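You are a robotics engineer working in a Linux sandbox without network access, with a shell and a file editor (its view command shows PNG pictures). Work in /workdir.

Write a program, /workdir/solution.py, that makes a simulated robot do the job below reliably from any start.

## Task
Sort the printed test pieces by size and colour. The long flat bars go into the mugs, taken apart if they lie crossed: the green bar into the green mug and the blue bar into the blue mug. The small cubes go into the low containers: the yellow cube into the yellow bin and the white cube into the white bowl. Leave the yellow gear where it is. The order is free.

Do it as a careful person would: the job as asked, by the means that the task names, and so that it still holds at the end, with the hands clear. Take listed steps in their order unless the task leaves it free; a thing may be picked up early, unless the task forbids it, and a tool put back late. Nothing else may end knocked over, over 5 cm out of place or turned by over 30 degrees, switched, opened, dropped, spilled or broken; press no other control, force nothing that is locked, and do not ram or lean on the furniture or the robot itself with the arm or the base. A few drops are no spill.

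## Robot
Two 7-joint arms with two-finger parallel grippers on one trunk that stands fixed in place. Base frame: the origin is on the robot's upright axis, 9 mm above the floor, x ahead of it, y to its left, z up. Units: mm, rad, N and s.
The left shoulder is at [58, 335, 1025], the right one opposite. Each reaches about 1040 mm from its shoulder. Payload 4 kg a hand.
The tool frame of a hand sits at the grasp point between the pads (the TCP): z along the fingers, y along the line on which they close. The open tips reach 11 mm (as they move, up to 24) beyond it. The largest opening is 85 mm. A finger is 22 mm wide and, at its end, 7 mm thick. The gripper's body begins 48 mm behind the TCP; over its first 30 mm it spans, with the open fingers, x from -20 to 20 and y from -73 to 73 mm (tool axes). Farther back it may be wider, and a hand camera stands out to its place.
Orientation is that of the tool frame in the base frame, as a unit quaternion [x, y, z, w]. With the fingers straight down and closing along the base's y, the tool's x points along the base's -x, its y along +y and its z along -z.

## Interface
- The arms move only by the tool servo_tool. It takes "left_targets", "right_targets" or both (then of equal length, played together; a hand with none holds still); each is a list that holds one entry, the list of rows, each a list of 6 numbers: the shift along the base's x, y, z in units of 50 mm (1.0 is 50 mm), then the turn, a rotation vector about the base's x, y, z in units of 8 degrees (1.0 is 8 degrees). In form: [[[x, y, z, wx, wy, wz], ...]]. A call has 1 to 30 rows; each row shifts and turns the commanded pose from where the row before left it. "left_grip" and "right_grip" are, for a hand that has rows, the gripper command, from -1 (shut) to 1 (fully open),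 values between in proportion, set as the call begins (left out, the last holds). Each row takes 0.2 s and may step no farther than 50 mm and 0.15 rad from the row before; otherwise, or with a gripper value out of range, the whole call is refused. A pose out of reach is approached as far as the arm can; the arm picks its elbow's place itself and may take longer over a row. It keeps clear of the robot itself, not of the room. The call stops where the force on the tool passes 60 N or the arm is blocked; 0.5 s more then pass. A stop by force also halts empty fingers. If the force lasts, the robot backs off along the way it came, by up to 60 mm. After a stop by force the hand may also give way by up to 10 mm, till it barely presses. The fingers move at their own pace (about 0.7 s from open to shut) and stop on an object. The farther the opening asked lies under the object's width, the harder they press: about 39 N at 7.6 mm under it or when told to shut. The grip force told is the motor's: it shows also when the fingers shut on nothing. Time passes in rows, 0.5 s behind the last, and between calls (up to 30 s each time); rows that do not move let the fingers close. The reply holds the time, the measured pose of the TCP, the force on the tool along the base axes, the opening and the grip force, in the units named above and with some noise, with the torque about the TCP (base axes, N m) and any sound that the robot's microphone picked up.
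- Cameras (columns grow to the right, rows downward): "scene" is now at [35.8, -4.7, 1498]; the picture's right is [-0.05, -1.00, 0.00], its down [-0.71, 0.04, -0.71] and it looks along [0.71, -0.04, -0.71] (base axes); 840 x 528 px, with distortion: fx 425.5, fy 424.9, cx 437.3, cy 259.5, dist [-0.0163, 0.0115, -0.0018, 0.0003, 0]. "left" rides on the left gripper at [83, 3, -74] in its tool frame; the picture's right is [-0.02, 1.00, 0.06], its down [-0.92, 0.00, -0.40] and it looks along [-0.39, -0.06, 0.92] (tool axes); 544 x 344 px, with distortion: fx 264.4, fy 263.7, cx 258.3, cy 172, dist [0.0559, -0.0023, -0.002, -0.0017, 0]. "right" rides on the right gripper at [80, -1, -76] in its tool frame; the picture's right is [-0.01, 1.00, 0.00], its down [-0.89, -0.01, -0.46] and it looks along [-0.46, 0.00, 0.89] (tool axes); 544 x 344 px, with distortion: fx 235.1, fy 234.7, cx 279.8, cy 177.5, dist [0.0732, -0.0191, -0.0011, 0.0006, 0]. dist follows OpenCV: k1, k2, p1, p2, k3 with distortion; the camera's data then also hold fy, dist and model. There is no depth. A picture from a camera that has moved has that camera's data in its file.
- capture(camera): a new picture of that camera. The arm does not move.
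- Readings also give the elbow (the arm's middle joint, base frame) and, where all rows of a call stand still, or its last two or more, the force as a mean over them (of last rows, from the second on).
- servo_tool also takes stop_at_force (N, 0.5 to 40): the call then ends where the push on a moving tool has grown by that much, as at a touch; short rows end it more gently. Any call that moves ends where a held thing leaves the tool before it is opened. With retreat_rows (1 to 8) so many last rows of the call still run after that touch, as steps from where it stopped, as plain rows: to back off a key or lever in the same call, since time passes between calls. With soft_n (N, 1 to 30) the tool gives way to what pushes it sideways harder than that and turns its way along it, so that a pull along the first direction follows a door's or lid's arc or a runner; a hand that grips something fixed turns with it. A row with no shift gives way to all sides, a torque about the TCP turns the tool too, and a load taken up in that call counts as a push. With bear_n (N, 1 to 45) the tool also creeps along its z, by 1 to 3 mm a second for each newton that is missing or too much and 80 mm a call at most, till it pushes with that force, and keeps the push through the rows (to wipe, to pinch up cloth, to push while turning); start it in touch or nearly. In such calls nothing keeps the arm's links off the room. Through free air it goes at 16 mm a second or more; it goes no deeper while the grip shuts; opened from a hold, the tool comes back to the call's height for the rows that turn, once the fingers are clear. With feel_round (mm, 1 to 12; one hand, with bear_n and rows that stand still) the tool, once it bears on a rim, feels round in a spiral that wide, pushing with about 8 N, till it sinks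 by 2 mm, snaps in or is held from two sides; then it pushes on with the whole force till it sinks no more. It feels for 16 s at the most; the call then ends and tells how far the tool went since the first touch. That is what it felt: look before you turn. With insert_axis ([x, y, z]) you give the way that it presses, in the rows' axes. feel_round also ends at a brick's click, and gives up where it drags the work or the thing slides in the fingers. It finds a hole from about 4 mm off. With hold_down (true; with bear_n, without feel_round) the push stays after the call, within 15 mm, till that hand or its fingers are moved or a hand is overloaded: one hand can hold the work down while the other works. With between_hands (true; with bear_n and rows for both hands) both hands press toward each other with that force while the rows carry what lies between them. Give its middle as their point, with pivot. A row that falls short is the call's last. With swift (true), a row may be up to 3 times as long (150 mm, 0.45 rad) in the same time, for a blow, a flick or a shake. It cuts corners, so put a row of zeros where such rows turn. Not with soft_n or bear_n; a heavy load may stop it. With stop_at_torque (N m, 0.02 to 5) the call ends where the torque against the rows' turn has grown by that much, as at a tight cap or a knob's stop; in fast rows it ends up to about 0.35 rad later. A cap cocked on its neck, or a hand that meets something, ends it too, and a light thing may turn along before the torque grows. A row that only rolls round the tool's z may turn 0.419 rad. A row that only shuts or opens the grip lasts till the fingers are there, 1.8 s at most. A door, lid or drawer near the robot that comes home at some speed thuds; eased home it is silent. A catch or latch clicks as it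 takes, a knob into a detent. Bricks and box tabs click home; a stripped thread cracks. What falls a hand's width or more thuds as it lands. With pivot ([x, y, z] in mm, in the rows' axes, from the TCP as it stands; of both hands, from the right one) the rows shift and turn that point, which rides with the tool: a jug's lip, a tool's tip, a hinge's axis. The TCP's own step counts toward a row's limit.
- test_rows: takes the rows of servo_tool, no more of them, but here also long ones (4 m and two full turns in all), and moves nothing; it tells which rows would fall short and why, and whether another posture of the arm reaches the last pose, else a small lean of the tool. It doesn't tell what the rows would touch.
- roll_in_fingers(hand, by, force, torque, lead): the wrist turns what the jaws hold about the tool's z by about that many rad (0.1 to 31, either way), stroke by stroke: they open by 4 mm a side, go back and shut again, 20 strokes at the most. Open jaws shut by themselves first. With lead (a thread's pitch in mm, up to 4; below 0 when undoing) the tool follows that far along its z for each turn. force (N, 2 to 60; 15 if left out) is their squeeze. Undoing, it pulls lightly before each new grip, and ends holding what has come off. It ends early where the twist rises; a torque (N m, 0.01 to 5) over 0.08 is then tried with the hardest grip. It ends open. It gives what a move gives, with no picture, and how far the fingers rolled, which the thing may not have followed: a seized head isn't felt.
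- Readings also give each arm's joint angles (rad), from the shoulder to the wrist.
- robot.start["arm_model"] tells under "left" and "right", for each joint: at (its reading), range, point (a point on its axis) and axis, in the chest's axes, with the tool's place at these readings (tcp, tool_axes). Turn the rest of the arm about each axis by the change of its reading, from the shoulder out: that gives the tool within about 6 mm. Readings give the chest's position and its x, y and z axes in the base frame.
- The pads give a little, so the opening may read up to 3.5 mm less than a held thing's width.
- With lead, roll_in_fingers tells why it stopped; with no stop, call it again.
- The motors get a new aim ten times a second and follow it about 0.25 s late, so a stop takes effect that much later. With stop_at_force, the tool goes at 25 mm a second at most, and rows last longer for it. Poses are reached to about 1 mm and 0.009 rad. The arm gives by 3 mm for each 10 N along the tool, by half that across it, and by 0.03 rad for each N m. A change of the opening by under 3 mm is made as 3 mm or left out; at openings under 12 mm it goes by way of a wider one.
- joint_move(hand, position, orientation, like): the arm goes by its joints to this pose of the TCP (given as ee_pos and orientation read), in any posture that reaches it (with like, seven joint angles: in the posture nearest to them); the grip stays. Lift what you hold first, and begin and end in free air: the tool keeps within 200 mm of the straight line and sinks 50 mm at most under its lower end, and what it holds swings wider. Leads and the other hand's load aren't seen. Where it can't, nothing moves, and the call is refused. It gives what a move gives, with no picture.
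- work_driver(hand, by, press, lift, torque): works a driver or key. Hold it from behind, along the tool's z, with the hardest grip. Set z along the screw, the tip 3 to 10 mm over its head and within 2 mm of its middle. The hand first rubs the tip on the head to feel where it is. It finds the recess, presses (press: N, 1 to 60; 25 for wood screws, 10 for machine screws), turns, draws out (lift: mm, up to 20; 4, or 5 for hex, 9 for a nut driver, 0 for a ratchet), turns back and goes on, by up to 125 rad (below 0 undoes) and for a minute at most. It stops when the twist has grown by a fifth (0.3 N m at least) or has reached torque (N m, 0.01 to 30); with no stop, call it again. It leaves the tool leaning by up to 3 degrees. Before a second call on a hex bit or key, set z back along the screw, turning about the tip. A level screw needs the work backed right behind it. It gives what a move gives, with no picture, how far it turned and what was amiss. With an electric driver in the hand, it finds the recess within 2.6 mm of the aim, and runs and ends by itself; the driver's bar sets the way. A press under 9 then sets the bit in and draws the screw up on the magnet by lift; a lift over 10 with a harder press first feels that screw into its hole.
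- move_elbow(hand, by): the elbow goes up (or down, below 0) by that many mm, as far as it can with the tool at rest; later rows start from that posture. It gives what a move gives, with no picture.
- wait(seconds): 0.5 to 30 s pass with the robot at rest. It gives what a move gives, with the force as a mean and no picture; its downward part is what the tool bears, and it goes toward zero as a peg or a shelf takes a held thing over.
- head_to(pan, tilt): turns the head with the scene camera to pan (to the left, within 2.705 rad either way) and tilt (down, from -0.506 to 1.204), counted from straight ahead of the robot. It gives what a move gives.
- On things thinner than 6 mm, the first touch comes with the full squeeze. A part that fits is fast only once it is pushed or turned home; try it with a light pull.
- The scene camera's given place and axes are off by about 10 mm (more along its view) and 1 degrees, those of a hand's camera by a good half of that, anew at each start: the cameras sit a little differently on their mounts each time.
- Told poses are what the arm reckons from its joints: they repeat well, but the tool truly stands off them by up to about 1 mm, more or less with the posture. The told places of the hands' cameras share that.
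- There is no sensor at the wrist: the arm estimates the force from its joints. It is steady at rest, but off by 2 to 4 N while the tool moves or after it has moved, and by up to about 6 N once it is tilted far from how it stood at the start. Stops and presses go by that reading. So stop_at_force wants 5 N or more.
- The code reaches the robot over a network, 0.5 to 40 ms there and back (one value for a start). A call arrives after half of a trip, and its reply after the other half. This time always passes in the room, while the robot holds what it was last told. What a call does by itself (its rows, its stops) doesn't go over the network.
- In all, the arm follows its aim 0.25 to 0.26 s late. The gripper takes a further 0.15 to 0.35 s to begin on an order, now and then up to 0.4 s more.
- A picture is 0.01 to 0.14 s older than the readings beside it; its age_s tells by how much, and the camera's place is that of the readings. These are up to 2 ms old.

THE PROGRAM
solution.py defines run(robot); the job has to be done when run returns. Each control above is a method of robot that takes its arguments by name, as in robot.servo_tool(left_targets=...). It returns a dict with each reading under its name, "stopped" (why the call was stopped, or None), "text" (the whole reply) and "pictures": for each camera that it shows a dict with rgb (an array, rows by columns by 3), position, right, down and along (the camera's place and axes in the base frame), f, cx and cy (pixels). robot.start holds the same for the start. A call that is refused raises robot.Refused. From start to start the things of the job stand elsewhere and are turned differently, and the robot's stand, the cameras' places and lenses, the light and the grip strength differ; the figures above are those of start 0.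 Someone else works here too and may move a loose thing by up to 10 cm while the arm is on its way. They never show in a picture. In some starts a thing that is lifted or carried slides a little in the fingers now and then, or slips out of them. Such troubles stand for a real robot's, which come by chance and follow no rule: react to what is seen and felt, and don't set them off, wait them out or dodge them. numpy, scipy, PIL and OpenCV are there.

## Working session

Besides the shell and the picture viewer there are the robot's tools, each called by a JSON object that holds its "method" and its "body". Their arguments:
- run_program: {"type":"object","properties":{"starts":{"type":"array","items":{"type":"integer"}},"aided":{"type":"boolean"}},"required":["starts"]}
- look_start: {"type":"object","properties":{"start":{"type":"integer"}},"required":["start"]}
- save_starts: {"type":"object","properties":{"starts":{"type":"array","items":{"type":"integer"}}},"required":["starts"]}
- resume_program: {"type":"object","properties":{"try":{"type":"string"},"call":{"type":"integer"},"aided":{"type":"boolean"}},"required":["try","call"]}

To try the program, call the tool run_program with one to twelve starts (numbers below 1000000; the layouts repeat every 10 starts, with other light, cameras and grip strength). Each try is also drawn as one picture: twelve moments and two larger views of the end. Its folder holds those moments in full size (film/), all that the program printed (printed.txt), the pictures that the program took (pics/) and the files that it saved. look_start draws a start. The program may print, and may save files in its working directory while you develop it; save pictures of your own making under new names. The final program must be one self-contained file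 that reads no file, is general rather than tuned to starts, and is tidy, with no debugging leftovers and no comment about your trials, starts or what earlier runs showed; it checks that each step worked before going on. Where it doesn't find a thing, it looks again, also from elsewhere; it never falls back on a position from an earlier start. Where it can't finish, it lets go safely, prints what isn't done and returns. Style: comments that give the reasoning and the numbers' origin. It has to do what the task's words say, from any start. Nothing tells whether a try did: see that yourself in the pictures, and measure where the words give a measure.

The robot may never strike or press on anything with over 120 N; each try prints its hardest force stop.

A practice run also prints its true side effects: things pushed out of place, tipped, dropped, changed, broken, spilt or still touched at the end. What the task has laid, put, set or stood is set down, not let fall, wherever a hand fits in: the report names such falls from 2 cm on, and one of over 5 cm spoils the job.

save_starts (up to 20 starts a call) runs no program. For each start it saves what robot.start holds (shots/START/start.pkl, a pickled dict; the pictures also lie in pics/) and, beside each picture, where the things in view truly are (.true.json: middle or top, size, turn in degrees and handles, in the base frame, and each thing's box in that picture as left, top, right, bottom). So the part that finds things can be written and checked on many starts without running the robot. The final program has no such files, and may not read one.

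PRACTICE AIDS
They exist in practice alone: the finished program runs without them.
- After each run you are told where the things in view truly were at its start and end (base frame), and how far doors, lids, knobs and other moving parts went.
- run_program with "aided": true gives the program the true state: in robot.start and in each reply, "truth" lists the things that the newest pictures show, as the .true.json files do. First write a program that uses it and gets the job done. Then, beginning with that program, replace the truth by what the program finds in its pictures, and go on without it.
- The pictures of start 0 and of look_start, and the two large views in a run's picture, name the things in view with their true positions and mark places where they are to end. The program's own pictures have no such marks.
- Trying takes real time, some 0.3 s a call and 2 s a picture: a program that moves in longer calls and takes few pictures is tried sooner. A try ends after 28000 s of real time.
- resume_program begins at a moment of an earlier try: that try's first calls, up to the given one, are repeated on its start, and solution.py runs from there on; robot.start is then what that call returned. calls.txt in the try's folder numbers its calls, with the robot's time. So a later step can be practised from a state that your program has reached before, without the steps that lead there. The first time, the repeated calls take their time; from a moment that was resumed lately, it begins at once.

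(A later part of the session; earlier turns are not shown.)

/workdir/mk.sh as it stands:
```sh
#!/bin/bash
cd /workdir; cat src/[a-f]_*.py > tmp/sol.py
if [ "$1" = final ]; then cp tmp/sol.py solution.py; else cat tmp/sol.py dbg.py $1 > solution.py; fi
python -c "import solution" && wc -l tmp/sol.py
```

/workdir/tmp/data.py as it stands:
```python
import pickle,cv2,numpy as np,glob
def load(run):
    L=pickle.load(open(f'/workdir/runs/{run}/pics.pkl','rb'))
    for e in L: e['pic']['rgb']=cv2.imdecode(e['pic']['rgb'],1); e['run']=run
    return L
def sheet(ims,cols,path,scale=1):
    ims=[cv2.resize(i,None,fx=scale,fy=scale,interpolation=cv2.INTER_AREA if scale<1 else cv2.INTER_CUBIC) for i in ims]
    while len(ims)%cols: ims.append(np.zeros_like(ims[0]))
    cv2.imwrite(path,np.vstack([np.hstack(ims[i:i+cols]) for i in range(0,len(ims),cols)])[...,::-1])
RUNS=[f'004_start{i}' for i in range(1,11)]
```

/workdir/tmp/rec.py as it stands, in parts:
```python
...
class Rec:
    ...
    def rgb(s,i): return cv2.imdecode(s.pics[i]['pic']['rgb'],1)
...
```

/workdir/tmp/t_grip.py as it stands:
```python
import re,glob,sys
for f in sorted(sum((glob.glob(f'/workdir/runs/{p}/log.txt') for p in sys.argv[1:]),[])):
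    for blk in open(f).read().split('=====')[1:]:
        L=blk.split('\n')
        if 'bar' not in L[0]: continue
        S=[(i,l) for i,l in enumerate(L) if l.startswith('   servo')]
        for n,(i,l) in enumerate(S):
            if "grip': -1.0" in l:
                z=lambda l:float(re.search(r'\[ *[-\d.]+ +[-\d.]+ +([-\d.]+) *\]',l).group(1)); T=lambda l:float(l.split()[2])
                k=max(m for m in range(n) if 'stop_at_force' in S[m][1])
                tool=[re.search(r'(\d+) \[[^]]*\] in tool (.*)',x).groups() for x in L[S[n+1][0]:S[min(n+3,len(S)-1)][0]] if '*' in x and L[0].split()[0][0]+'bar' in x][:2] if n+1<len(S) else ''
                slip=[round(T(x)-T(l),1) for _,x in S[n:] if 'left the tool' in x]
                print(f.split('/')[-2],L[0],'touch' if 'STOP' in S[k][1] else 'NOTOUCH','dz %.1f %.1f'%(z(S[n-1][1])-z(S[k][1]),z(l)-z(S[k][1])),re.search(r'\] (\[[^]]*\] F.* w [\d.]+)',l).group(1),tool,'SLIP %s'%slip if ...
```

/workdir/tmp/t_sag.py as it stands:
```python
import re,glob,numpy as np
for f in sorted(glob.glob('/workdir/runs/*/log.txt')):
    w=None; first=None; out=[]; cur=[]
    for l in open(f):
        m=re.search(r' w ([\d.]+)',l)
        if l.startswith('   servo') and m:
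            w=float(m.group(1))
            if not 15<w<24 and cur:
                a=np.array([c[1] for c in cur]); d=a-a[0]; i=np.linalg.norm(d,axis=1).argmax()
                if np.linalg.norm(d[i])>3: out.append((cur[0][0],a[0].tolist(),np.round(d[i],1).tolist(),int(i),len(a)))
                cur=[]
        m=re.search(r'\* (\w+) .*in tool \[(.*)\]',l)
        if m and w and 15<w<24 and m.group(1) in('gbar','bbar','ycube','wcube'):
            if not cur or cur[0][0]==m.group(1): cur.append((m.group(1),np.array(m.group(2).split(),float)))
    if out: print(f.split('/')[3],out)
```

{"method": "run_program", "body": {"starts": [31,34,35,36,37,38,39,40,41,42,43,44], "aided": true}}

```text
start 31: the program ran to its end; ended at 313 s after 186 calls; force stops 0; side effects: none; picture: runs/010_start31/film.png
truly, at the start (base frame, mm): test bar middle [631.0, 202.0, 758.0], turned -94.0 degrees; mug middle [805.0, 251.0, 799.0], turned -34.0 degrees; test bar middle [631.0, 202.0, 754.0], turned -44.0 degrees; mug middle [834.0, 65.0, 799.0], turned 115.0 degrees; test cube middle [737.0, 36.0, 762.0], turned -180.0 degrees; parts bin middle [844.0, -99.0, 787.0], turned -30.0 degrees; test cube middle [676.0, 28.0, 762.0], turned -175.0 degrees; rice bowl middle [604.0, -155.0, 779.0], turned 38.0 degrees; printed gear middle [593.0, 385.0, 761.0], turned -94.0 degrees; boxed spool middle [767.0, 454.0, 855.0], turned -92.0 degrees
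truly, at the end (base frame, mm): test bar middle [804.0, 264.0, 821.0], turned 4.0 degrees; mug middle [805.0, 251.0, 799.0], turned -34.0 degrees; test bar middle [855.0, 45.0, 821.0], turned -23.0 degrees; mug middle [834.0, 65.0, 799.0], turned 115.0 degrees; test cube middle [867.0, -96.0, 765.0], turned -175.0 degrees; parts bin middle [844.0, -99.0, 787.0], turned -29.0 degrees; test cube middle [602.0, -155.0, 766.0], turned -162.0 degrees; rice bowl middle [604.0, -155.0, 779.0], turned 38.0 degrees; printed gear middle [593.0, 385.0, 761.0], turned -94.0 degrees
truly, parts that move: mailer box lid turns from 0 (shut) to 150 (open) degrees: 109.6 at the start, 109.6 to 118 on the way, 118 at the end
Setback with the yellow cube: the yellow cube is no longer seen where it was.
The yellow cube is in the yellow bin.
The white cube is in the white bowl.
The green bar is in the green mug.
The blue bar is in the blue mug.

start 34: the program ran to its end; ended at 284 s after 154 calls; force stops 0; side effects: none; picture: runs/010_start34/film.png
truly, at the start (base frame, mm): test bar middle [669.0, 66.0, 756.0], turned -96.0 degrees; mug middle [937.0, 73.0, 797.0], turned -110.0 degrees; test bar middle [669.0, 66.0, 752.0], turned -46.0 degrees; mug middle [919.0, -88.0, 797.0], turned 98.0 degrees; test cube middle [584.0, 2.0, 760.0], turned -130.0 degrees; parts bin middle [910.0, -237.0, 785.0], turned 165.0 degrees; test cube middle [790.0, -49.0, 760.0], turned 27.0 degrees; rice bowl middle [772.0, -162.0, 777.0], turned 80.0 degrees; printed gear middle [640.0, 251.0, 759.0], turned -96.0 degrees
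truly, at the end (base frame, mm): test bar middle [956.0, 90.0, 819.0], turned -1.0 degrees; mug middle [937.0, 73.0, 797.0], turned -110.0 degrees; test bar middle [933.0, -112.0, 819.0], turned -25.0 degrees; mug middle [919.0, -88.0, 797.0], turned 98.0 degrees; test cube middle [930.0, -236.0, 762.0], turned 166.0 degrees; parts bin middle [910.0, -237.0, 785.0], turned 165.0 degrees; test cube middle [771.0, -162.0, 764.0], turned 13.0 degrees; rice bowl middle [772.0, -162.0, 777.0], turned 80.0 degrees
truly, parts that move: mailer box lid turns from 0 (shut) to 150 (open) degrees: 109.8 at the start, 109.8 to 109.8 on the way, 109.8 at the end
The yellow cube is in the yellow bin.
The white cube is in the white bowl.
The green bar is in the green mug.
The blue bar is in the blue mug.

start 35: the program ran to its end; ended at 316 s after 170 calls; force stops 0; side effects: none; picture: runs/010_start35/film.png
truly, at the start (base frame, mm): test bar middle [735.0, 102.0, 748.0], turned -96.0 degrees; mug middle [944.0, 116.0, 790.0], turned -67.0 degrees; test bar middle [735.0, 102.0, 744.0], turned -46.0 degrees; mug middle [855.0, -32.0, 790.0], turned 176.0 degrees; test cube middle [558.0, -26.0, 752.0], turned 170.0 degrees; parts bin middle [885.0, -217.0, 779.0], turned -173.0 degrees; test cube middle [614.0, 23.0, 752.0], turned 10.0 degrees; rice bowl middle [683.0, -185.0, 769.0], turned 159.0 degrees
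truly, at the end (base frame, mm): test bar middle [950.0, 136.0, 811.0], turned -160.0 degrees; mug middle [944.0, 116.0, 790.0], turned -67.0 degrees; test bar middle [885.0, -39.0, 811.0], turned -18.0 degrees; mug middle [855.0, -32.0, 790.0], turned 176.0 degrees; parts bin middle [885.0, -218.0, 779.0], turned -172.0 degrees; test cube middle [683.0, -185.0, 756.0], turned 13.0 degrees; rice bowl middle [683.0, -185.0, 769.0], turned 159.0 degrees
truly, parts that move: mailer box lid turns from 0 (shut) to 150 (open) degrees: 110.5 at the start, 110.5 to 118 on the way, 118 at the end
Setback with the yellow cube: the yellow cube is no longer seen where it was.
The yellow cube is in the yellow bin.
The white cube is in the white bowl.
The green bar is in the green mug.
The blue bar is in the blue mug.

start 36: the program ran to its end; ended at 328 s after 174 calls; force stops 0; side effects: none; picture: runs/010_start36/film.png
truly, at the start (base frame, mm): test bar middle [660.0, 27.0, 761.0], turned -95.0 degrees; mug middle [879.0, 15.0, 803.0], turned 171.0 degrees; test bar middle [660.0, 27.0, 757.0], turned -45.0 degrees; mug middle [878.0, -105.0, 803.0], turned 162.0 degrees; test cube middle [780.0, -66.0, 765.0], turned 8.0 degrees; parts bin middle [765.0, -236.0, 791.0], turned -169.0 degrees; test cube middle [558.0, -14.0, 765.0], turned 47.0 degrees; rice bowl middle [613.0, -220.0, 781.0], turned 69.0 degrees; printed gear middle [625.0, 211.0, 764.0], turned -95.0 degrees
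truly, at the end (base frame, mm): test bar middle [908.0, 19.0, 824.0], turned -152.0 degrees; mug middle [879.0, 15.0, 803.0], turned 171.0 degrees; test bar middle [907.0, -118.0, 824.0], turned -28.0 degrees; mug middle [878.0, -105.0, 803.0], turned 162.0 degrees; test cube middle [765.0, -236.0, 768.0], turned -40.0 degrees; parts bin middle [765.0, -236.0, 791.0], turned -169.0 degrees; test cube middle [614.0, -219.0, 769.0], turned 102.0 degrees; rice bowl middle [613.0, -220.0, 781.0], turned 69.0 degrees
truly, parts that move: near end flap turns from 0 (shut) to 170 (open) degrees: 100 at the start, 100 to 100 on the way, 100 at the end; mailer box lid turns from 0 (shut) to 150 (open) degrees: 109.9 at the start, 109.9 to 109.9 on the way, 109.9 at the end
Setback with the yellow cube: the yellow cube is no longer seen where it was.
Setback with the blue bar: it slipped out of the fingers.
The yellow cube is in the yellow bin.
The white cube is in the white bowl.
The green bar is in the green mug.
The blue bar is in the blue mug.

start 37: the program ran to its end; ended at 327 s after 181 calls; force stops 0; side effects: none; picture: runs/010_start37/film.png
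truly, at the start (base frame, mm): test bar middle [661.0, 175.0, 749.0], turned -89.0 degrees; mug middle [772.0, 178.0, 791.0], turned -84.0 degrees; test bar middle [661.0, 175.0, 745.0], turned -39.0 degrees; mug middle [909.0, 55.0, 791.0], turned 49.0 degrees; test cube middle [585.0, -6.0, 753.0], turned 145.0 degrees; parts bin middle [806.0, -114.0, 779.0], turned -72.0 degrees; test cube middle [588.0, -52.0, 753.0], turned -110.0 degrees; rice bowl middle [644.0, -136.0, 770.0], turned -5.0 degrees; printed gear middle [609.0, 354.0, 752.0], turned -89.0 degrees
truly, at the end (base frame, mm): test bar middle [783.0, 201.0, 812.0], turned 20.0 degrees; mug middle [772.0, 178.0, 791.0], turned -84.0 degrees; test bar middle [910.0, 41.0, 812.0], turned 175.0 degrees; mug middle [909.0, 55.0, 791.0], turned 49.0 degrees; test cube middle [830.0, -126.0, 756.0], turned 60.0 degrees; parts bin middle [806.0, -114.0, 779.0], turned -72.0 degrees; test cube middle [644.0, -136.0, 757.0], turned -71.0 degrees; rice bowl middle [644.0, -136.0, 770.0], turned -5.0 degrees; printed gear middle [609.0, 354.0, 752.0], turned -89.0 degrees
truly, parts that move: mailer box lid turns from 0 (shut) to 150 (open) degrees: 118 at the start, 109.6 to 118 on the way, 118 at the end
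Setback with the yellow cube: the yellow cube is no longer seen where it was.
The yellow cube is in the yellow bin.
The white cube is in the white bowl.
The green bar is in the green mug.
The blue bar is in the blue mug.

start 38: the program ran to its end; ended at 288 s after 163 calls; force stops 0; side effects: none; picture: runs/010_start38/film.png
truly, at the start (base frame, mm): test bar middle [584.0, -39.0, 751.0], turned -97.0 degrees; mug middle [793.0, -26.0, 792.0], turned 52.0 degrees; test bar middle [584.0, -39.0, 747.0], turned -47.0 degrees; mug middle [728.0, -201.0, 792.0], turned -2.0 degrees; test cube middle [671.0, -101.0, 755.0], turned -177.0 degrees; parts bin middle [716.0, -313.0, 779.0], turned -100.0 degrees; test cube middle [492.0, -98.0, 755.0], turned 179.0 degrees; rice bowl middle [544.0, -284.0, 771.0], turned 112.0 degrees; printed gear middle [555.0, 146.0, 754.0], turned -97.0 degrees; boxed spool middle [716.0, 252.0, 848.0], turned -113.0 degrees
truly, at the end (base frame, mm): test bar middle [795.0, -36.0, 814.0], turned -157.0 degrees; mug middle [793.0, -26.0, 792.0], turned 52.0 degrees; test bar middle [723.0, -198.0, 814.0], turned -173.0 degrees; mug middle [728.0, -201.0, 792.0], turned -2.0 degrees; test cube middle [718.0, -315.0, 757.0], turned 170.0 degrees; parts bin middle [716.0, -313.0, 779.0], turned -100.0 degrees; test cube middle [545.0, -283.0, 759.0], turned -174.0 degrees; rice bowl middle [544.0, -284.0, 771.0], turned 112.0 degrees
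The yellow cube is in the yellow bin.
The white cube is in the white bowl.
The green bar is in the green mug.
The blue bar is in the blue mug.

start 39: the program ran to its end; ended at 357 s after 186 calls; force stops 0; side effects: none; picture: runs/010_start39/film.png
truly, at the start (base frame, mm): test bar middle [699.0, 68.0, 763.0], turned -91.0 degrees; mug middle [911.0, 126.0, 805.0], turned -75.0 degrees; test bar middle [699.0, 68.0, 759.0], turned -41.0 degrees; mug middle [893.0, -61.0, 805.0], turned -174.0 degrees; test cube middle [618.0, -205.0, 767.0], turned 163.0 degrees; parts bin middle [836.0, -234.0, 793.0], turned -43.0 degrees; test cube middle [562.0, 39.0, 767.0], turned 118.0 degrees; rice bowl middle [565.0, -93.0, 783.0], turned 93.0 degrees
truly, at the end (base frame, mm): test bar middle [918.0, 151.0, 826.0], turned 32.0 degrees; mug middle [911.0, 126.0, 805.0], turned -75.0 degrees; test bar middle [924.0, -64.0, 826.0], turned -27.0 degrees; mug middle [893.0, -61.0, 805.0], turned -174.0 degrees; test cube middle [862.0, -236.0, 770.0], turned 164.0 degrees; parts bin middle [836.0, -234.0, 793.0], turned -43.0 degrees; test cube middle [566.0, -94.0, 771.0], turned 50.0 degrees; rice bowl middle [565.0, -93.0, 783.0], turned 93.0 degrees
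truly, parts that move: mailer box lid turns from 0 (shut) to 150 (open) degrees: 109.6 at the start, 109.6 to 109.6 on the way, 109.6 at the end
Setback with the yellow cube: the yellow cube is no longer seen where it was.
The yellow cube is in the yellow bin.
The white cube is in the white bowl.
The green bar is in the green mug.
The blue bar is in the blue mug.

start 40: the program ran to its end; ended at 328 s after 175 calls; force stops 0; side effects: none; picture: runs/010_start40/film.png
truly, at the start (base frame, mm): test bar middle [667.0, 136.0, 747.0], turned -94.0 degrees; mug middle [828.0, 185.0, 789.0], turned 154.0 degrees; test bar middle [667.0, 136.0, 743.0], turned -44.0 degrees; mug middle [818.0, -22.0, 789.0], turned -3.0 degrees; test cube middle [665.0, 1.0, 751.0], turned -88.0 degrees; parts bin middle [825.0, -178.0, 779.0], turned 112.0 degrees; test cube middle [615.0, -40.0, 751.0], turned -171.0 degrees; rice bowl middle [653.0, -158.0, 769.0], turned -105.0 degrees; printed gear middle [628.0, 319.0, 751.0], turned -94.0 degrees
truly, at the end (base frame, mm): test bar middle [859.0, 176.0, 810.0], turned 165.0 degrees; mug middle [828.0, 185.0, 789.0], turned 154.0 degrees; test bar middle [813.0, -16.0, 810.0], turned -163.0 degrees; mug middle [818.0, -22.0, 789.0], turned -3.0 degrees; test cube middle [848.0, -192.0, 754.0], turned 149.0 degrees; parts bin middle [825.0, -178.0, 779.0], turned 112.0 degrees; test cube middle [652.0, -158.0, 755.0], turned 107.0 degrees; rice bowl middle [653.0, -158.0, 769.0], turned -105.0 degrees
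truly, parts that move: mailer box lid turns from 0 (shut) to 150 (open) degrees: 110.5 at the start, 110.5 to 110.5 on the way, 110.5 at the end
Setback with the blue bar: it slipped out of the fingers.
The yellow cube is in the yellow bin.
The white cube is in the white bowl.
The green bar is in the green mug.
The blue bar is in the blue mug.

start 41: the program ran to its end; ended at 298 s after 173 calls; force stops 0; side effects: none; picture: runs/010_start41/film.png
truly, at the start (base frame, mm): test bar middle [631.0, 202.0, 758.0], turned -94.0 degrees; mug middle [805.0, 251.0, 799.0], turned -34.0 degrees; test bar middle [631.0, 202.0, 754.0], turned -44.0 degrees; mug middle [834.0, 65.0, 799.0], turned 115.0 degrees; test cube middle [737.0, 36.0, 762.0], turned -180.0 degrees; parts bin middle [844.0, -99.0, 787.0], turned -30.0 degrees; test cube middle [676.0, 28.0, 762.0], turned -175.0 degrees; rice bowl middle [604.0, -155.0, 779.0], turned 38.0 degrees; printed gear middle [593.0, 385.0, 761.0], turned -94.0 degrees
truly, at the end (base frame, mm): test bar middle [804.0, 259.0, 821.0], turned -6.0 degrees; mug middle [805.0, 251.0, 799.0], turned -34.0 degrees; test bar middle [853.0, 40.0, 821.0], turned -29.0 degrees; mug middle [834.0, 65.0, 799.0], turned 115.0 degrees; test cube middle [862.0, -100.0, 765.0], turned 179.0 degrees; parts bin middle [843.0, -100.0, 787.0], turned -29.0 degrees; test cube middle [604.0, -155.0, 766.0], turned -162.0 degrees; rice bowl middle [604.0, -155.0, 779.0], turned 38.0 degrees; printed gear middle [593.0, 385.0, 761.0], turned -94.0 degrees
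truly, parts that move: mailer box lid turns from 0 (shut) to 150 (open) degrees: 109.6 at the start, 109.6 to 118 on the way, 118 at the end
Setback with the blue bar: the blue bar is no longer seen where it was.
The yellow cube is in the yellow bin.
The white cube is in the white bowl.
The green bar is in the green mug.
The blue bar is in the blue mug.

start 42: the program ran to its end; ended at 410 s after 227 calls; force stops 0; side effects: none; picture: runs/010_start42/film.png
truly, at the start (base frame, mm): test bar middle [707.0, 103.0, 764.0], turned -93.0 degrees; mug middle [851.0, 122.0, 806.0], turned -177.0 degrees; test bar middle [707.0, 103.0, 760.0], turned -43.0 degrees; mug middle [876.0, -8.0, 806.0], turned 160.0 degrees; test cube middle [746.0, 28.0, 768.0], turned 162.0 degrees; parts bin middle [893.0, -157.0, 796.0], turned 61.0 degrees; test cube middle [538.0, -202.0, 768.0], turned 151.0 degrees; rice bowl middle [671.0, -125.0, 784.0], turned 98.0 degrees
truly, at the end (base frame, mm): test bar middle [882.0, 120.0, 827.0], turned 170.0 degrees; mug middle [851.0, 122.0, 806.0], turned -177.0 degrees; test bar middle [904.0, -20.0, 827.0], turned 150.0 degrees; mug middle [876.0, -8.0, 806.0], turned 160.0 degrees; test cube middle [915.0, -143.0, 771.0], turned 129.0 degrees; parts bin middle [893.0, -157.0, 796.0], turned 61.0 degrees; test cube middle [672.0, -126.0, 772.0], turned 109.0 degrees; rice bowl middle [671.0, -125.0, 784.0], turned 98.0 degrees
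truly, parts that move: mailer box lid turns from 0 (shut) to 150 (open) degrees: 110.4 at the start, 110.4 to 110.4 on the way, 110.4 at the end; near end flap turns from 0 (shut) to 170 (open) degrees: 100 at the start, 100 to 100 on the way, 100 at the end
Setback with the blue bar: it slipped out of the fingers.
Setback with the blue bar: it slipped out of the fingers.
Setback with the blue bar: it slipped out of the fingers.
The yellow cube is in the yellow bin.
The white cube is in the white bowl.
The green bar is in the green mug.
The blue bar is in the blue mug.

start 43: the program ran to its end; ended at 314 s after 158 calls; force stops 0; side effects: none; picture: runs/010_start43/film.png
truly, at the start (base frame, mm): test bar middle [658.0, 211.0, 748.0], turned -84.0 degrees; mug middle [807.0, 300.0, 789.0], turned -150.0 degrees; test bar middle [658.0, 211.0, 744.0], turned -34.0 degrees; mug middle [849.0, 102.0, 789.0], turned 82.0 degrees; test cube middle [680.0, 100.0, 752.0], turned 16.0 degrees; parts bin middle [853.0, -65.0, 779.0], turned 88.0 degrees; test cube middle [523.0, 180.0, 752.0], turned 13.0 degrees; rice bowl middle [605.0, -42.0, 769.0], turned -155.0 degrees
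truly, at the end (base frame, mm): test bar middle [832.0, 320.0, 811.0], turned 39.0 degrees; mug middle [807.0, 300.0, 789.0], turned -150.0 degrees; test bar middle [860.0, 80.0, 811.0], turned -14.0 degrees; mug middle [849.0, 102.0, 789.0], turned 82.0 degrees; test cube middle [857.0, -77.0, 755.0], turned 51.0 degrees; parts bin middle [853.0, -63.0, 779.0], turned 88.0 degrees; test cube middle [606.0, -40.0, 756.0], turned 28.0 degrees; rice bowl middle [605.0, -42.0, 769.0], turned -155.0 degrees; printed gear middle [588.0, 384.0, 752.0], turned -84.0 degrees
truly, parts that move: mailer box lid turns from 0 (shut) to 150 (open) degrees: 110.3 at the start, 110.3 to 118 on the way, 118 at the end
The yellow cube is in the yellow bin.
The white cube is in the white bowl.
The green bar is in the green mug.
The blue bar is in the blue mug.

start 44: the program ran to its end; ended at 368 s after 195 calls; force stops 0; side effects: none; picture: runs/010_start44/film.png
truly, at the start (base frame, mm): test bar middle [669.0, 66.0, 756.0], turned -96.0 degrees; mug middle [937.0, 73.0, 797.0], turned -110.0 degrees; test bar middle [669.0, 66.0, 752.0], turned -46.0 degrees; mug middle [919.0, -88.0, 797.0], turned 98.0 degrees; test cube middle [584.0, 2.0, 760.0], turned -130.0 degrees; parts bin middle [910.0, -237.0, 785.0], turned 165.0 degrees; test cube middle [790.0, -49.0, 760.0], turned 27.0 degrees; rice bowl middle [772.0, -162.0, 777.0], turned 80.0 degrees; printed gear middle [640.0, 251.0, 759.0], turned -96.0 degrees
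truly, at the end (base frame, mm): test bar middle [955.0, 97.0, 818.0], turned -149.0 degrees; mug middle [937.0, 73.0, 797.0], turned -110.0 degrees; test bar middle [933.0, -112.0, 818.0], turned -24.0 degrees; mug middle [919.0, -88.0, 797.0], turned 98.0 degrees; test cube middle [943.0, -229.0, 762.0], turned -97.0 degrees; parts bin middle [910.0, -237.0, 785.0], turned 165.0 degrees; test cube middle [772.0, -161.0, 764.0], turned 14.0 degrees; rice bowl middle [772.0, -162.0, 777.0], turned 80.0 degrees
truly, parts that move: mailer box lid turns from 0 (shut) to 150 (open) degrees: 109.8 at the start, 109.8 to 109.8 on the way, 109.8 at the end
Setback with the yellow cube: the yellow cube is no longer seen where it was.
Setback with the blue bar: it slipped out of the fingers.
The yellow cube is in the yellow bin.
The white cube is in the white bowl.
The green bar is in the green mug.
The blue bar is in the blue mug.
```

```bash
cd /workdir && cat > tmp/idle.py <<'E'

def run(robot):
    print([t for t in robot.start['truth'] if 'mail' in str(t)])
    for i in range(4):
        robot.wait(seconds=30)
        r=robot.capture(camera='scene')
        print([t for t in r['truth'] if 'mail' in str(t)])
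E
./mk.sh tmp/idle.py
```

```text
1223 tmp/sol.py
```

{"method": "run_program", "body": {"starts": [31,35], "aided": true}}

```text
start 31: the program ran to its end; ended at 122 s after 8 calls; force stops 0; side effects: none; picture: runs/011_start31/film.png
truly, at the start (base frame, mm): test bar middle [631.0, 202.0, 758.0], turned -94.0 degrees; mug middle [805.0, 251.0, 799.0], turned -34.0 degrees; test bar middle [631.0, 202.0, 754.0], turned -44.0 degrees; mug middle [834.0, 65.0, 799.0], turned 115.0 degrees; test cube middle [737.0, 36.0, 762.0], turned -180.0 degrees; parts bin middle [844.0, -99.0, 787.0], turned -30.0 degrees; test cube middle [676.0, 28.0, 762.0], turned -175.0 degrees; rice bowl middle [604.0, -155.0, 779.0], turned 38.0 degrees; printed gear middle [593.0, 385.0, 761.0], turned -94.0 degrees; boxed spool middle [767.0, 454.0, 855.0], turned -92.0 degrees
truly, at the end (base frame, mm): test bar middle [631.0, 202.0, 758.0], turned -94.0 degrees; mug middle [805.0, 251.0, 799.0], turned -34.0 degrees; test bar middle [631.0, 202.0, 754.0], turned -44.0 degrees; mug middle [834.0, 65.0, 799.0], turned 115.0 degrees; test cube middle [737.0, 36.0, 762.0], turned -180.0 degrees; parts bin middle [844.0, -99.0, 787.0], turned -30.0 degrees; test cube middle [676.0, 28.0, 762.0], turned -175.0 degrees; rice bowl middle [604.0, -155.0, 779.0], turned 38.0 degrees; printed gear middle [593.0, 385.0, 761.0], turned -94.0 degrees; boxed spool middle [767.0, 454.0, 855.0], turned -92.0 degrees
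[]
[]
[]
[]
[]

start 35: the program ran to its end; ended at 122 s after 8 calls; force stops 0; side effects: none; picture: runs/011_start35/film.png
truly, at the start (base frame, mm): test bar middle [735.0, 102.0, 748.0], turned -96.0 degrees; mug middle [944.0, 116.0, 790.0], turned -67.0 degrees; test bar middle [735.0, 102.0, 744.0], turned -46.0 degrees; mug middle [855.0, -32.0, 790.0], turned 176.0 degrees; test cube middle [558.0, -26.0, 752.0], turned 170.0 degrees; parts bin middle [885.0, -217.0, 779.0], turned -173.0 degrees; test cube middle [614.0, 23.0, 752.0], turned 10.0 degrees; rice bowl middle [683.0, -185.0, 769.0], turned 159.0 degrees
truly, at the end (base frame, mm): test bar middle [735.0, 102.0, 748.0], turned -96.0 degrees; mug middle [944.0, 116.0, 790.0], turned -67.0 degrees; test bar middle [735.0, 102.0, 744.0], turned -46.0 degrees; mug middle [855.0, -32.0, 790.0], turned 176.0 degrees; test cube middle [558.0, -26.0, 752.0], turned 170.0 degrees; parts bin middle [885.0, -217.0, 779.0], turned -173.0 degrees; test cube middle [614.0, 23.0, 752.0], turned 10.0 degrees; rice bowl middle [683.0, -185.0, 769.0], turned 159.0 degrees
[]
[]
[]
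[]
[]
```

```bash
cd /workdir && cat > tmp/idle.py <<'E'

def run(robot):
    ims=[]
    for p in (1.6,0.8,0,-0.8,-1.6,0):
        robot.head_to(pan=p,tilt=0.8)
        robot.wait(seconds=20)
        r=robot.capture(camera='scene')
        ims.append(cv2.resize(r['pictures']['scene']['rgb'],None,fx=.66,fy=.66,interpolation=cv2.INTER_AREA))
    cv2.imwrite('pan.png',np.vstack([np.hstack(ims[:3]),np.hstack(ims[3:])])[...,::-1])
E
./mk.sh tmp/idle.py
```

```text
1223 tmp/sol.py
```

{"method": "run_program", "body": {"starts": [31], "aided": true}}

```text
start 31: the program ran to its end; ended at 133 s after 18 calls; force stops 0; side effects: none; picture: runs/012_start31/film.png
truly, at the start (base frame, mm): test bar middle [631.0, 202.0, 758.0], turned -94.0 degrees; mug middle [805.0, 251.0, 799.0], turned -34.0 degrees; test bar middle [631.0, 202.0, 754.0], turned -44.0 degrees; mug middle [834.0, 65.0, 799.0], turned 115.0 degrees; test cube middle [737.0, 36.0, 762.0], turned -180.0 degrees; parts bin middle [844.0, -99.0, 787.0], turned -30.0 degrees; test cube middle [676.0, 28.0, 762.0], turned -175.0 degrees; rice bowl middle [604.0, -155.0, 779.0], turned 38.0 degrees; printed gear middle [593.0, 385.0, 761.0], turned -94.0 degrees; boxed spool middle [767.0, 454.0, 855.0], turned -92.0 degrees
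truly, at the end (base frame, mm): test bar middle [631.0, 202.0, 758.0], turned -94.0 degrees; mug middle [805.0, 251.0, 799.0], turned -34.0 degrees; test bar middle [631.0, 202.0, 754.0], turned -44.0 degrees; mug middle [834.0, 65.0, 799.0], turned 115.0 degrees; test cube middle [737.0, 36.0, 762.0], turned -180.0 degrees; parts bin middle [844.0, -99.0, 787.0], turned -30.0 degrees; test cube middle [676.0, 28.0, 762.0], turned -175.0 degrees; rice bowl middle [604.0, -155.0, 779.0], turned 38.0 degrees; printed gear middle [593.0, 385.0, 761.0], turned -94.0 degrees; boxed spool middle [767.0, 454.0, 855.0], turned -92.0 degrees
```

View /workdir/runs/012_start31/pan.png

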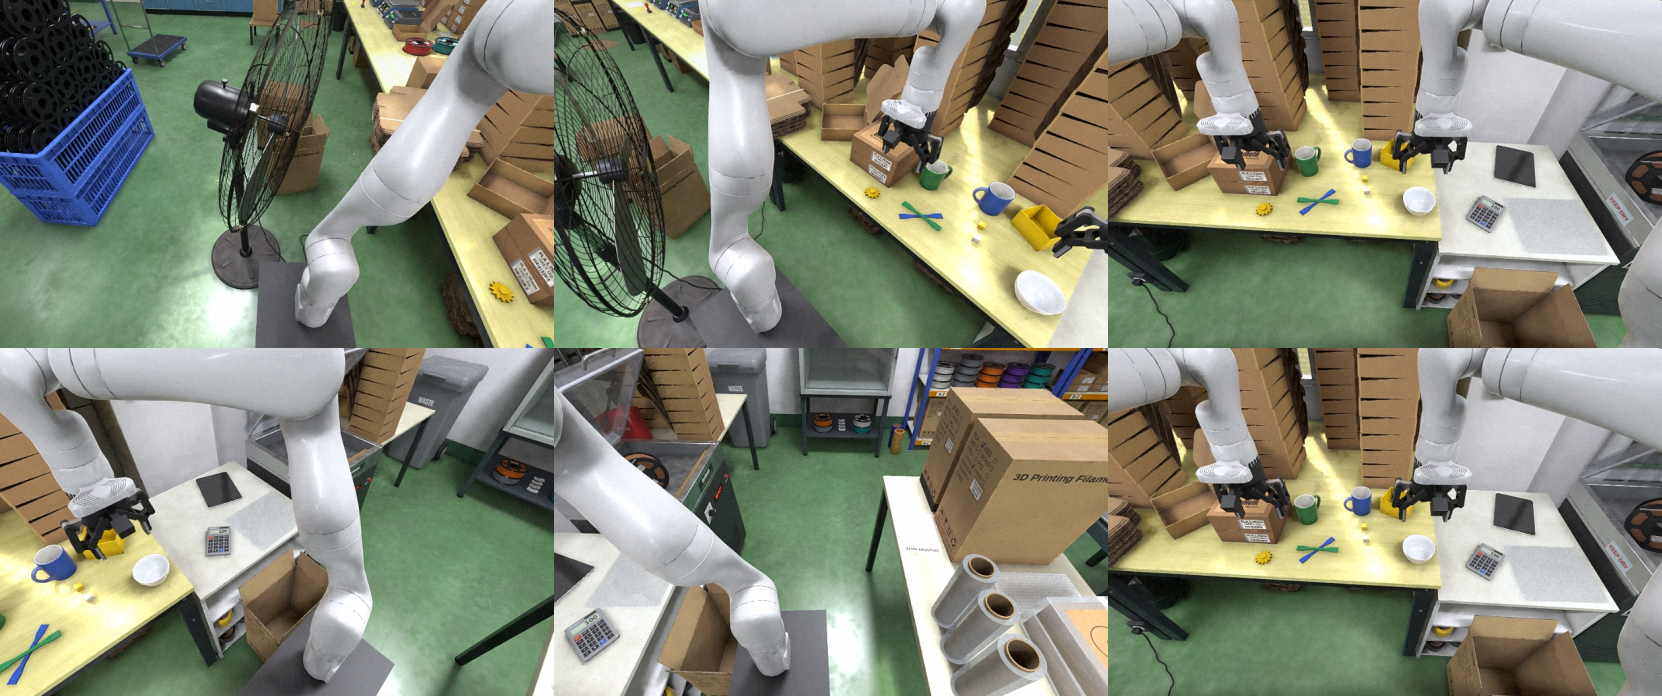

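```bash
cd /workdir && cd tmp && python t_grip.py '010*' | grep -i "slip\|NOT"; cd ..; for s in 42 40 36 44; do echo "--- $s"; grep -B9 -A0 "PRINT Setback with the blue bar: it slipped" runs/010_start$s/log.txt | grep -v "^CONFIRM\|pic\|NOTE" | sed 's/\] F \[/] F[/; s/ w \([0-9.-]*\) \[[^]]*\]/ w \1/' | cut -c1-170; done; grep -H -A3 "CONFIRM None" runs/010*/log.txt | grep -c PRINT; grep -H -B2 "CONFIRM None" runs/010*/log.txt | cut -c1-120
```

```text
010_start36  blue bar touch dz 1.0 1.5 [-45.   3.] F [0.5, 0.0, 1.2] w 20.1 [('0', '[-62.   -0.5  18.5]'), ('0', '[-62.3  -0.9  18.8]')] SLIP [10.8] 
010_start40  blue bar touch dz 0.8 1.3 [-44.   6.] F [-0.7, -1.2, 1.7] w 20.0 [('0', '[-63.3  -2.2  14.5]')] SLIP [3.3] 
010_start42  blue bar touch dz 0.9 1.3 [-43.   6.] F [-0.7, -0.5, 2.6] w 19.9 [('0', '[-65.   -0.3  15.3]')] SLIP [2.6] 
010_start42  blue bar touch dz 1.2 1.6 [-55.   6.] F [1.7, -0.8, 0.9] w 19.9 [('0', '[-65.1   0.6  16.3]')] SLIP [3.2] 
010_start42  blue bar touch dz 1.5 1.8 [131.   8.] F [0.1, 0.5, 2.3] w 19.9 [('0', '[-60.2  -0.2  15.1]')] SLIP [2.7] 
010_start44  blue bar touch dz 1.1 1.5 [-46.   1.] F [0.8, -1.3, -0.4] w 20.0 [('1', '[-61.5   2.5  38.9]')] SLIP [1.9] 
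--- 42
   servo l 211.5 6 {'stop_at_force': 8} [753.3  60.8 792.6] [-44.   7.] F[0.9, -1.5, 1.3] w 37.6  
   servo l 213.7 10 {'stop_at_force': 5.5} [752.9  60.7 781.5] [-43.   6.] F[-1.0, 0.7, 3.0] w 37.6  STOP stopped in row 8 (left hand): the force on the tool changed by a
   servo l 214.5 1  [753.2  60.9 782.4] [-43.   6.] F[-0.2, -0.4, 2.2] w 37.6  
   servo l 215.6 1 {'left_grip': -1.0} [753.2  60.9 782.8] [-43.   6.] F[-0.7, -0.5, 2.6] w 19.9  
   servo l 216.7 3  [752.7  60.7 802.3] [-43.   6.] F[2.9, 0.3, 0.0] w 19.9  
      * bbar [707.0, 104.0, 780.0] -43.0 0 [777.0, 782.0] in tool [-65.   -0.3  15.3]
   servo l 218.2 7  [745.5  63.5 867.9] [-43.   6.] F[-0.1, 3.1, 0.4] w 0.0  STOP stopped in row 4 (left hand): the held thing left the tool; the commanded pose is now th
      * bbar [700.0, 93.0, 760.0] -55.0 0 [758.0, 762.0] in tool [-64.8   9.7 101.4]
PRINT Setback with the blue bar: it slipped out of the fingers.
--
   servo l 247.5 6 {'stop_at_force': 8} [736.4  41.4 792.3] [-55.   6.] F[-0.2, 0.2, 2.3] w 38.4  
   servo l 250.1 10 {'stop_at_force': 5.5} [736.5  41.4 781.4] [-55.   6.] F[1.5, 0.4, 1.3] w 38.4  STOP stopped in row 10 (left hand): the force on the tool changed by a
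   servo l 250.9 1  [736.6  41.8 782.6] [-55.   6.] F[1.5, 0.5, 0.2] w 38.4  
   servo l 252.0 1 {'left_grip': -1.0} [736.5  41.6 783. ] [-55.   6.] F[1.7, -0.8, 0.9] w 19.9  
   servo l 253.1 3  [736.4  41.6 802.3] [-55.   6.] F[2.7, 0.1, -1.3] w 19.9  
      * bbar [700.0, 93.0, 779.0] -55.0 0 [777.0, 781.0] in tool [-65.1   0.6  16.3]
   servo l 255.2 7  [718.6  49.  930.2] [-55.   6.] F[1.0, 0.1, 3.3] w 0.0 !!heard: thud STOP stopped in row 7 (left hand): the held thing left the tool; the commanded po
      * bbar [727.0, 146.0, 760.0] -49.0 0 [758.0, 762.0] in tool [-93.4 -62.6 160.6]
PRINT Setback with the blue bar: it slipped out of the fingers.
--
   servo l 292.3 10 {'stop_at_force': 5.5} [690.5 190.9 781.6] [130.   8.] F[-0.6, -0.3, 3.3] w 38.0  STOP stopped in row 9 (left hand): the force on the tool changed by 
   servo l 293.0 1  [690.7 191.  783.1] [131.   7.] F[0.1, -0.1, 1.1] w 38.0  
   servo l 294.1 1 {'left_grip': -1.0} [690.8 191.  783.4] [131.   8.] F[0.1, 0.5, 2.3] w 19.9  
      * bbar [728.0, 147.0, 760.0] -50.0 0 [758.0, 762.0] in tool [-60.3  -0.6  15.4]
   servo l 295.3 3  [690.5 190.7 803.1] [131.   8.] F[0.6, -0.1, -0.1] w 19.9  
      * bbar [728.0, 147.0, 780.0] -50.0 0 [778.0, 782.0] in tool [-60.2  -0.2  15.1]
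   servo l 296.8 7  [690.1 190.6 885.3] [131.   8.] F[2.1, 1.7, 1.7] w 0.0  STOP stopped in row 5 (left hand): the held thing left the tool; the commanded pose is now the
      * bbar [724.0, 150.0, 760.0] -51.0 0 [758.0, 762.0] in tool [-69.4   0.1 116.9]
PRINT Setback with the blue bar: it slipped out of the fingers.
--- 40
   servo l 219.4 11 {'stop_at_force': 5.5} [709.1  91.8 763.7] [-44.   6.] F[0.1, -1.5, 1.8] w 38.0  STOP stopped in row 10 (left hand): the force on the tool changed by 
   servo l 220.1 1  [709.2  91.7 764.5] [-44.   6.] F[0.4, -1.5, 1.8] w 38.0  
   servo l 221.3 1 {'left_grip': -1.0} [709.2  91.7 765. ] [-44.   6.] F[-0.7, -1.2, 1.7] w 20.0  
      * bbar [666.0, 135.0, 743.0] -44.0 0 [741.0, 745.0] in tool [-63.2  -1.4  15.2]
   servo l 222.4 3  [709.8  92.1 784.4] [-44.   6.] F[0.2, -2.0, 0.4] w 20.0  
      * bbar [667.0, 136.0, 763.0] -44.0 0 [761.0, 765.0] in tool [-63.3  -2.2  14.5]
   servo l 224.6 7  [709.   91.8 912.6] [-44.   6.] F[1.3, -1.7, 0.4] w 0.0  STOP stopped in row 7 (left hand): the held thing left the tool; the commanded pose is now th
      * bbar [639.0, 91.0, 744.0] -40.0 1 [741.0, 746.0] in tool [-68.1  48.4 162.3]
PRINT Setback with the blue bar: it slipped out of the fingers.
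--- 36
   servo l 271.6 6  [810.1 -65.1 990.1] [-28.  34.] F[0.3, 0.2, -2.4] w 20.1  
      * bbar [777.0, -46.0, 936.0] -28.0 34 [892.0, 980.0] in tool [-61.9  -1.1  23.5]
CHEAPEST 0.1 [ 908.7 -119.9  892.8] -28 69 [0.0s]
   servo l 274.0 6  [ 920.6 -126.2 1034.5] [-28.  69.] F[-0.8, 2.7, -2.4] w 20.1  
      * bbar [921.0, -126.0, 968.0] -29.0 69 [898.0, 1039.0] in tool [-62.   -0.4  24.1]
   servo l 277.6 26 {'stop_at_force': 8} [ 915.6 -123.7  959.3] [-28.  69.] F[-0.9, 1.8, -1.4] w 0.0  STOP stopped in row 17 (left hand): the held thing left the tool; th
      * bbar [907.0, -118.0, 824.0] -28.0 54 [762.0, 886.0] in tool [-130.    -1.1   38.9]
PRINT Setback with the blue bar: it slipped out of the fingers.
--- 44
   servo l 254.3 11 {'stop_at_force': 5.5} [713.2  22.7 772.3] [-46.   1.] F[-0.8, -0.2, -0.3] w 38.0  STOP stopped in row 11 (left hand): the force on the tool changed b
   servo l 255.0 1  [713.1  23.1 773.4] [-46.   1.] F[0.4, -1.5, -1.8] w 38.0  
   servo l 256.2 1 {'left_grip': -1.0} [713.2  23.  773.8] [-46.   1.] F[0.8, -1.3, -0.4] w 20.0  
      * bbar [670.0, 67.0, 752.0] -46.0 0 [750.0, 754.0] in tool [-62.2   0.9  20.3]
   servo l 257.5 3  [713.6  22.9 793.4] [-46.   1.] F[-0.3, -0.7, -1.7] w 18.4  
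      * bbar [670.0, 65.0, 753.0] -46.0 1 [750.0, 756.0] in tool [-61.5   2.5  38.9]
   servo l 258.1 7  [713.3  23.  797.9] [-46.   1.] F[1.0, -0.5, -1.9] w 0.0  STOP stopped in row 1 (left hand): the held thing left the tool; the commanded pose is now t
      * bbar [670.0, 64.0, 752.0] -46.0 0 [750.0, 754.0] in tool [-60.7   3.   44.4]
PRINT Setback with the blue bar: it slipped out of the fingers.
7
runs/010_start31/log.txt-      * ycube [782.0, 88.0, 762.0] -180.0 0 [752.0, 772.0] in tool [ 35.2 -49.2  66.6]
runs/010_start31/log.txt-  pic 7 right
runs/010_start31/log.txt:CONFIRM None [0.0s]
--
runs/010_start35/log.txt-      * ycube [560.0, -78.0, 752.0] 173.0 0 [742.0, 762.0] in tool [-48.3  12.2  59.5]
runs/010_start35/log.txt-  pic 5 right
runs/010_start35/log.txt:CONFIRM None [0.0s]
--
runs/010_start36/log.txt-      * ycube [694.0, -116.0, 765.0] 7.0 0 [755.0, 775.0] in tool [-97.6  36.8  36.1]
runs/010_start36/log.txt-  pic 5 right
runs/010_start36/log.txt:CONFIRM None [0.0s]
--
runs/010_start37/log.txt-   servo r 38.8 21 {'stop_at_force': 8} [587.4  -5.8 809.2] [56. -0.] F [0.8, -0.6, 1.8] w 38.1
runs/010_start37/log.txt-  pic 7 right
runs/010_start37/log.txt:CONFIRM None [0.0s]
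--
runs/010_start37/log.txt-   servo r 72.3 21 {'stop_at_force': 8} [586.9  -5.6 808.9] [55.  0.] F [0.4, -1.5, 0.0] w 37.5
runs/010_start37/log.txt-  pic 15 right
runs/010_start37/log.txt:CONFIRM None [0.0s]
--
runs/010_start39/log.txt-   servo r 52.4 21 {'stop_at_force': 8} [ 621.9 -201.9  825.3] [73.  0.] F [-1.2, 0.3, -1.4] w 
runs/010_start39/log.txt-  pic 7 right
runs/010_start39/log.txt:CONFIRM None [0.0s]
--
runs/010_start41/log.txt-      * bbar [627.0, 105.0, 754.0] -42.0 0 [752.0, 756.0] in tool [ 1.6 71.5 57.4]
runs/010_start41/log.txt-  pic 34 left
runs/010_start41/log.txt:CONFIRM None [0.1s]
--
runs/010_start44/log.txt-   servo r 35.8 21 {'stop_at_force': 8} [583.2   2.8 816.5] [51. -0.] F [0.9, 0.2, 2.5] w 38.4 
runs/010_start44/log.txt-  pic 5 right
runs/010_start44/log.txt:CONFIRM None [0.0s]
```

```bash
cd /workdir && for s in 39 44; do grep -A9 "CONFIRM None" runs/010_start$s/log.txt | grep "\* y"; done; cd tmp; python t_sag.py | grep ^010; cat > v1.py <<'E'
from rec import *
ims=[Rec('010_start%d'%s).rgb(i) for s,i in ((37,7),(39,7),(44,5))]
cv2.imwrite('/workdir/tmp/o.png',np.hstack([i[100:,100:450] for i in ims])[...,::-1])
E
python v1.py
```

```text
010_start31 [('ycube', [-3.2, -0.7, 27.3], [-3.1, 0.5, 4.6], 4, 7), ('gbar', [-63.6, 0.7, 18.0], [-0.1, -1.3, 3.5], 3, 7)]
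010_start35 [('ycube', [0.0, -0.7, 21.5], [-1.3, 1.2, 3.4], 5, 6)]
010_start36 [('gbar', [-60.5, 0.5, 14.1], [-0.5, -0.6, 4.2], 4, 7), ('bbar', [-61.8, -1.3, 19.1], [-0.2, 0.9, 5.0], 4, 5)]
010_start37 [('gbar', [-66.6, -1.1, 16.8], [2.7, 1.1, 0.9], 4, 6), ('bbar', [-61.9, 1.5, 21.6], [2.2, -2.4, 0.3], 3, 7)]
010_start38 [('ycube', [-2.8, 0.2, 21.6], [-1.4, -0.3, 3.9], 4, 7), ('gbar', [-66.6, 0.1, 16.9], [0.0, 0.3, 4.7], 3, 7)]
010_start40 [('gbar', [-59.9, 1.2, 16.7], [1.1, -4.7, 1.0], 3, 7), ('bbar', [-61.8, 0.1, 22.3], [-0.6, 0.5, 8.3], 5, 8)]
010_start41 [('bbar', [-64.2, 0.2, 21.2], [1.4, -1.2, 9.8], 5, 8)]
010_start42 [('gbar', [-62.2, 1.0, 17.6], [-0.3, -1.2, 2.9], 5, 8)]
010_start44 [('bbar', [-62.2, 0.9, 20.3], [0.7, 1.6, 18.6], 1, 2)]
```

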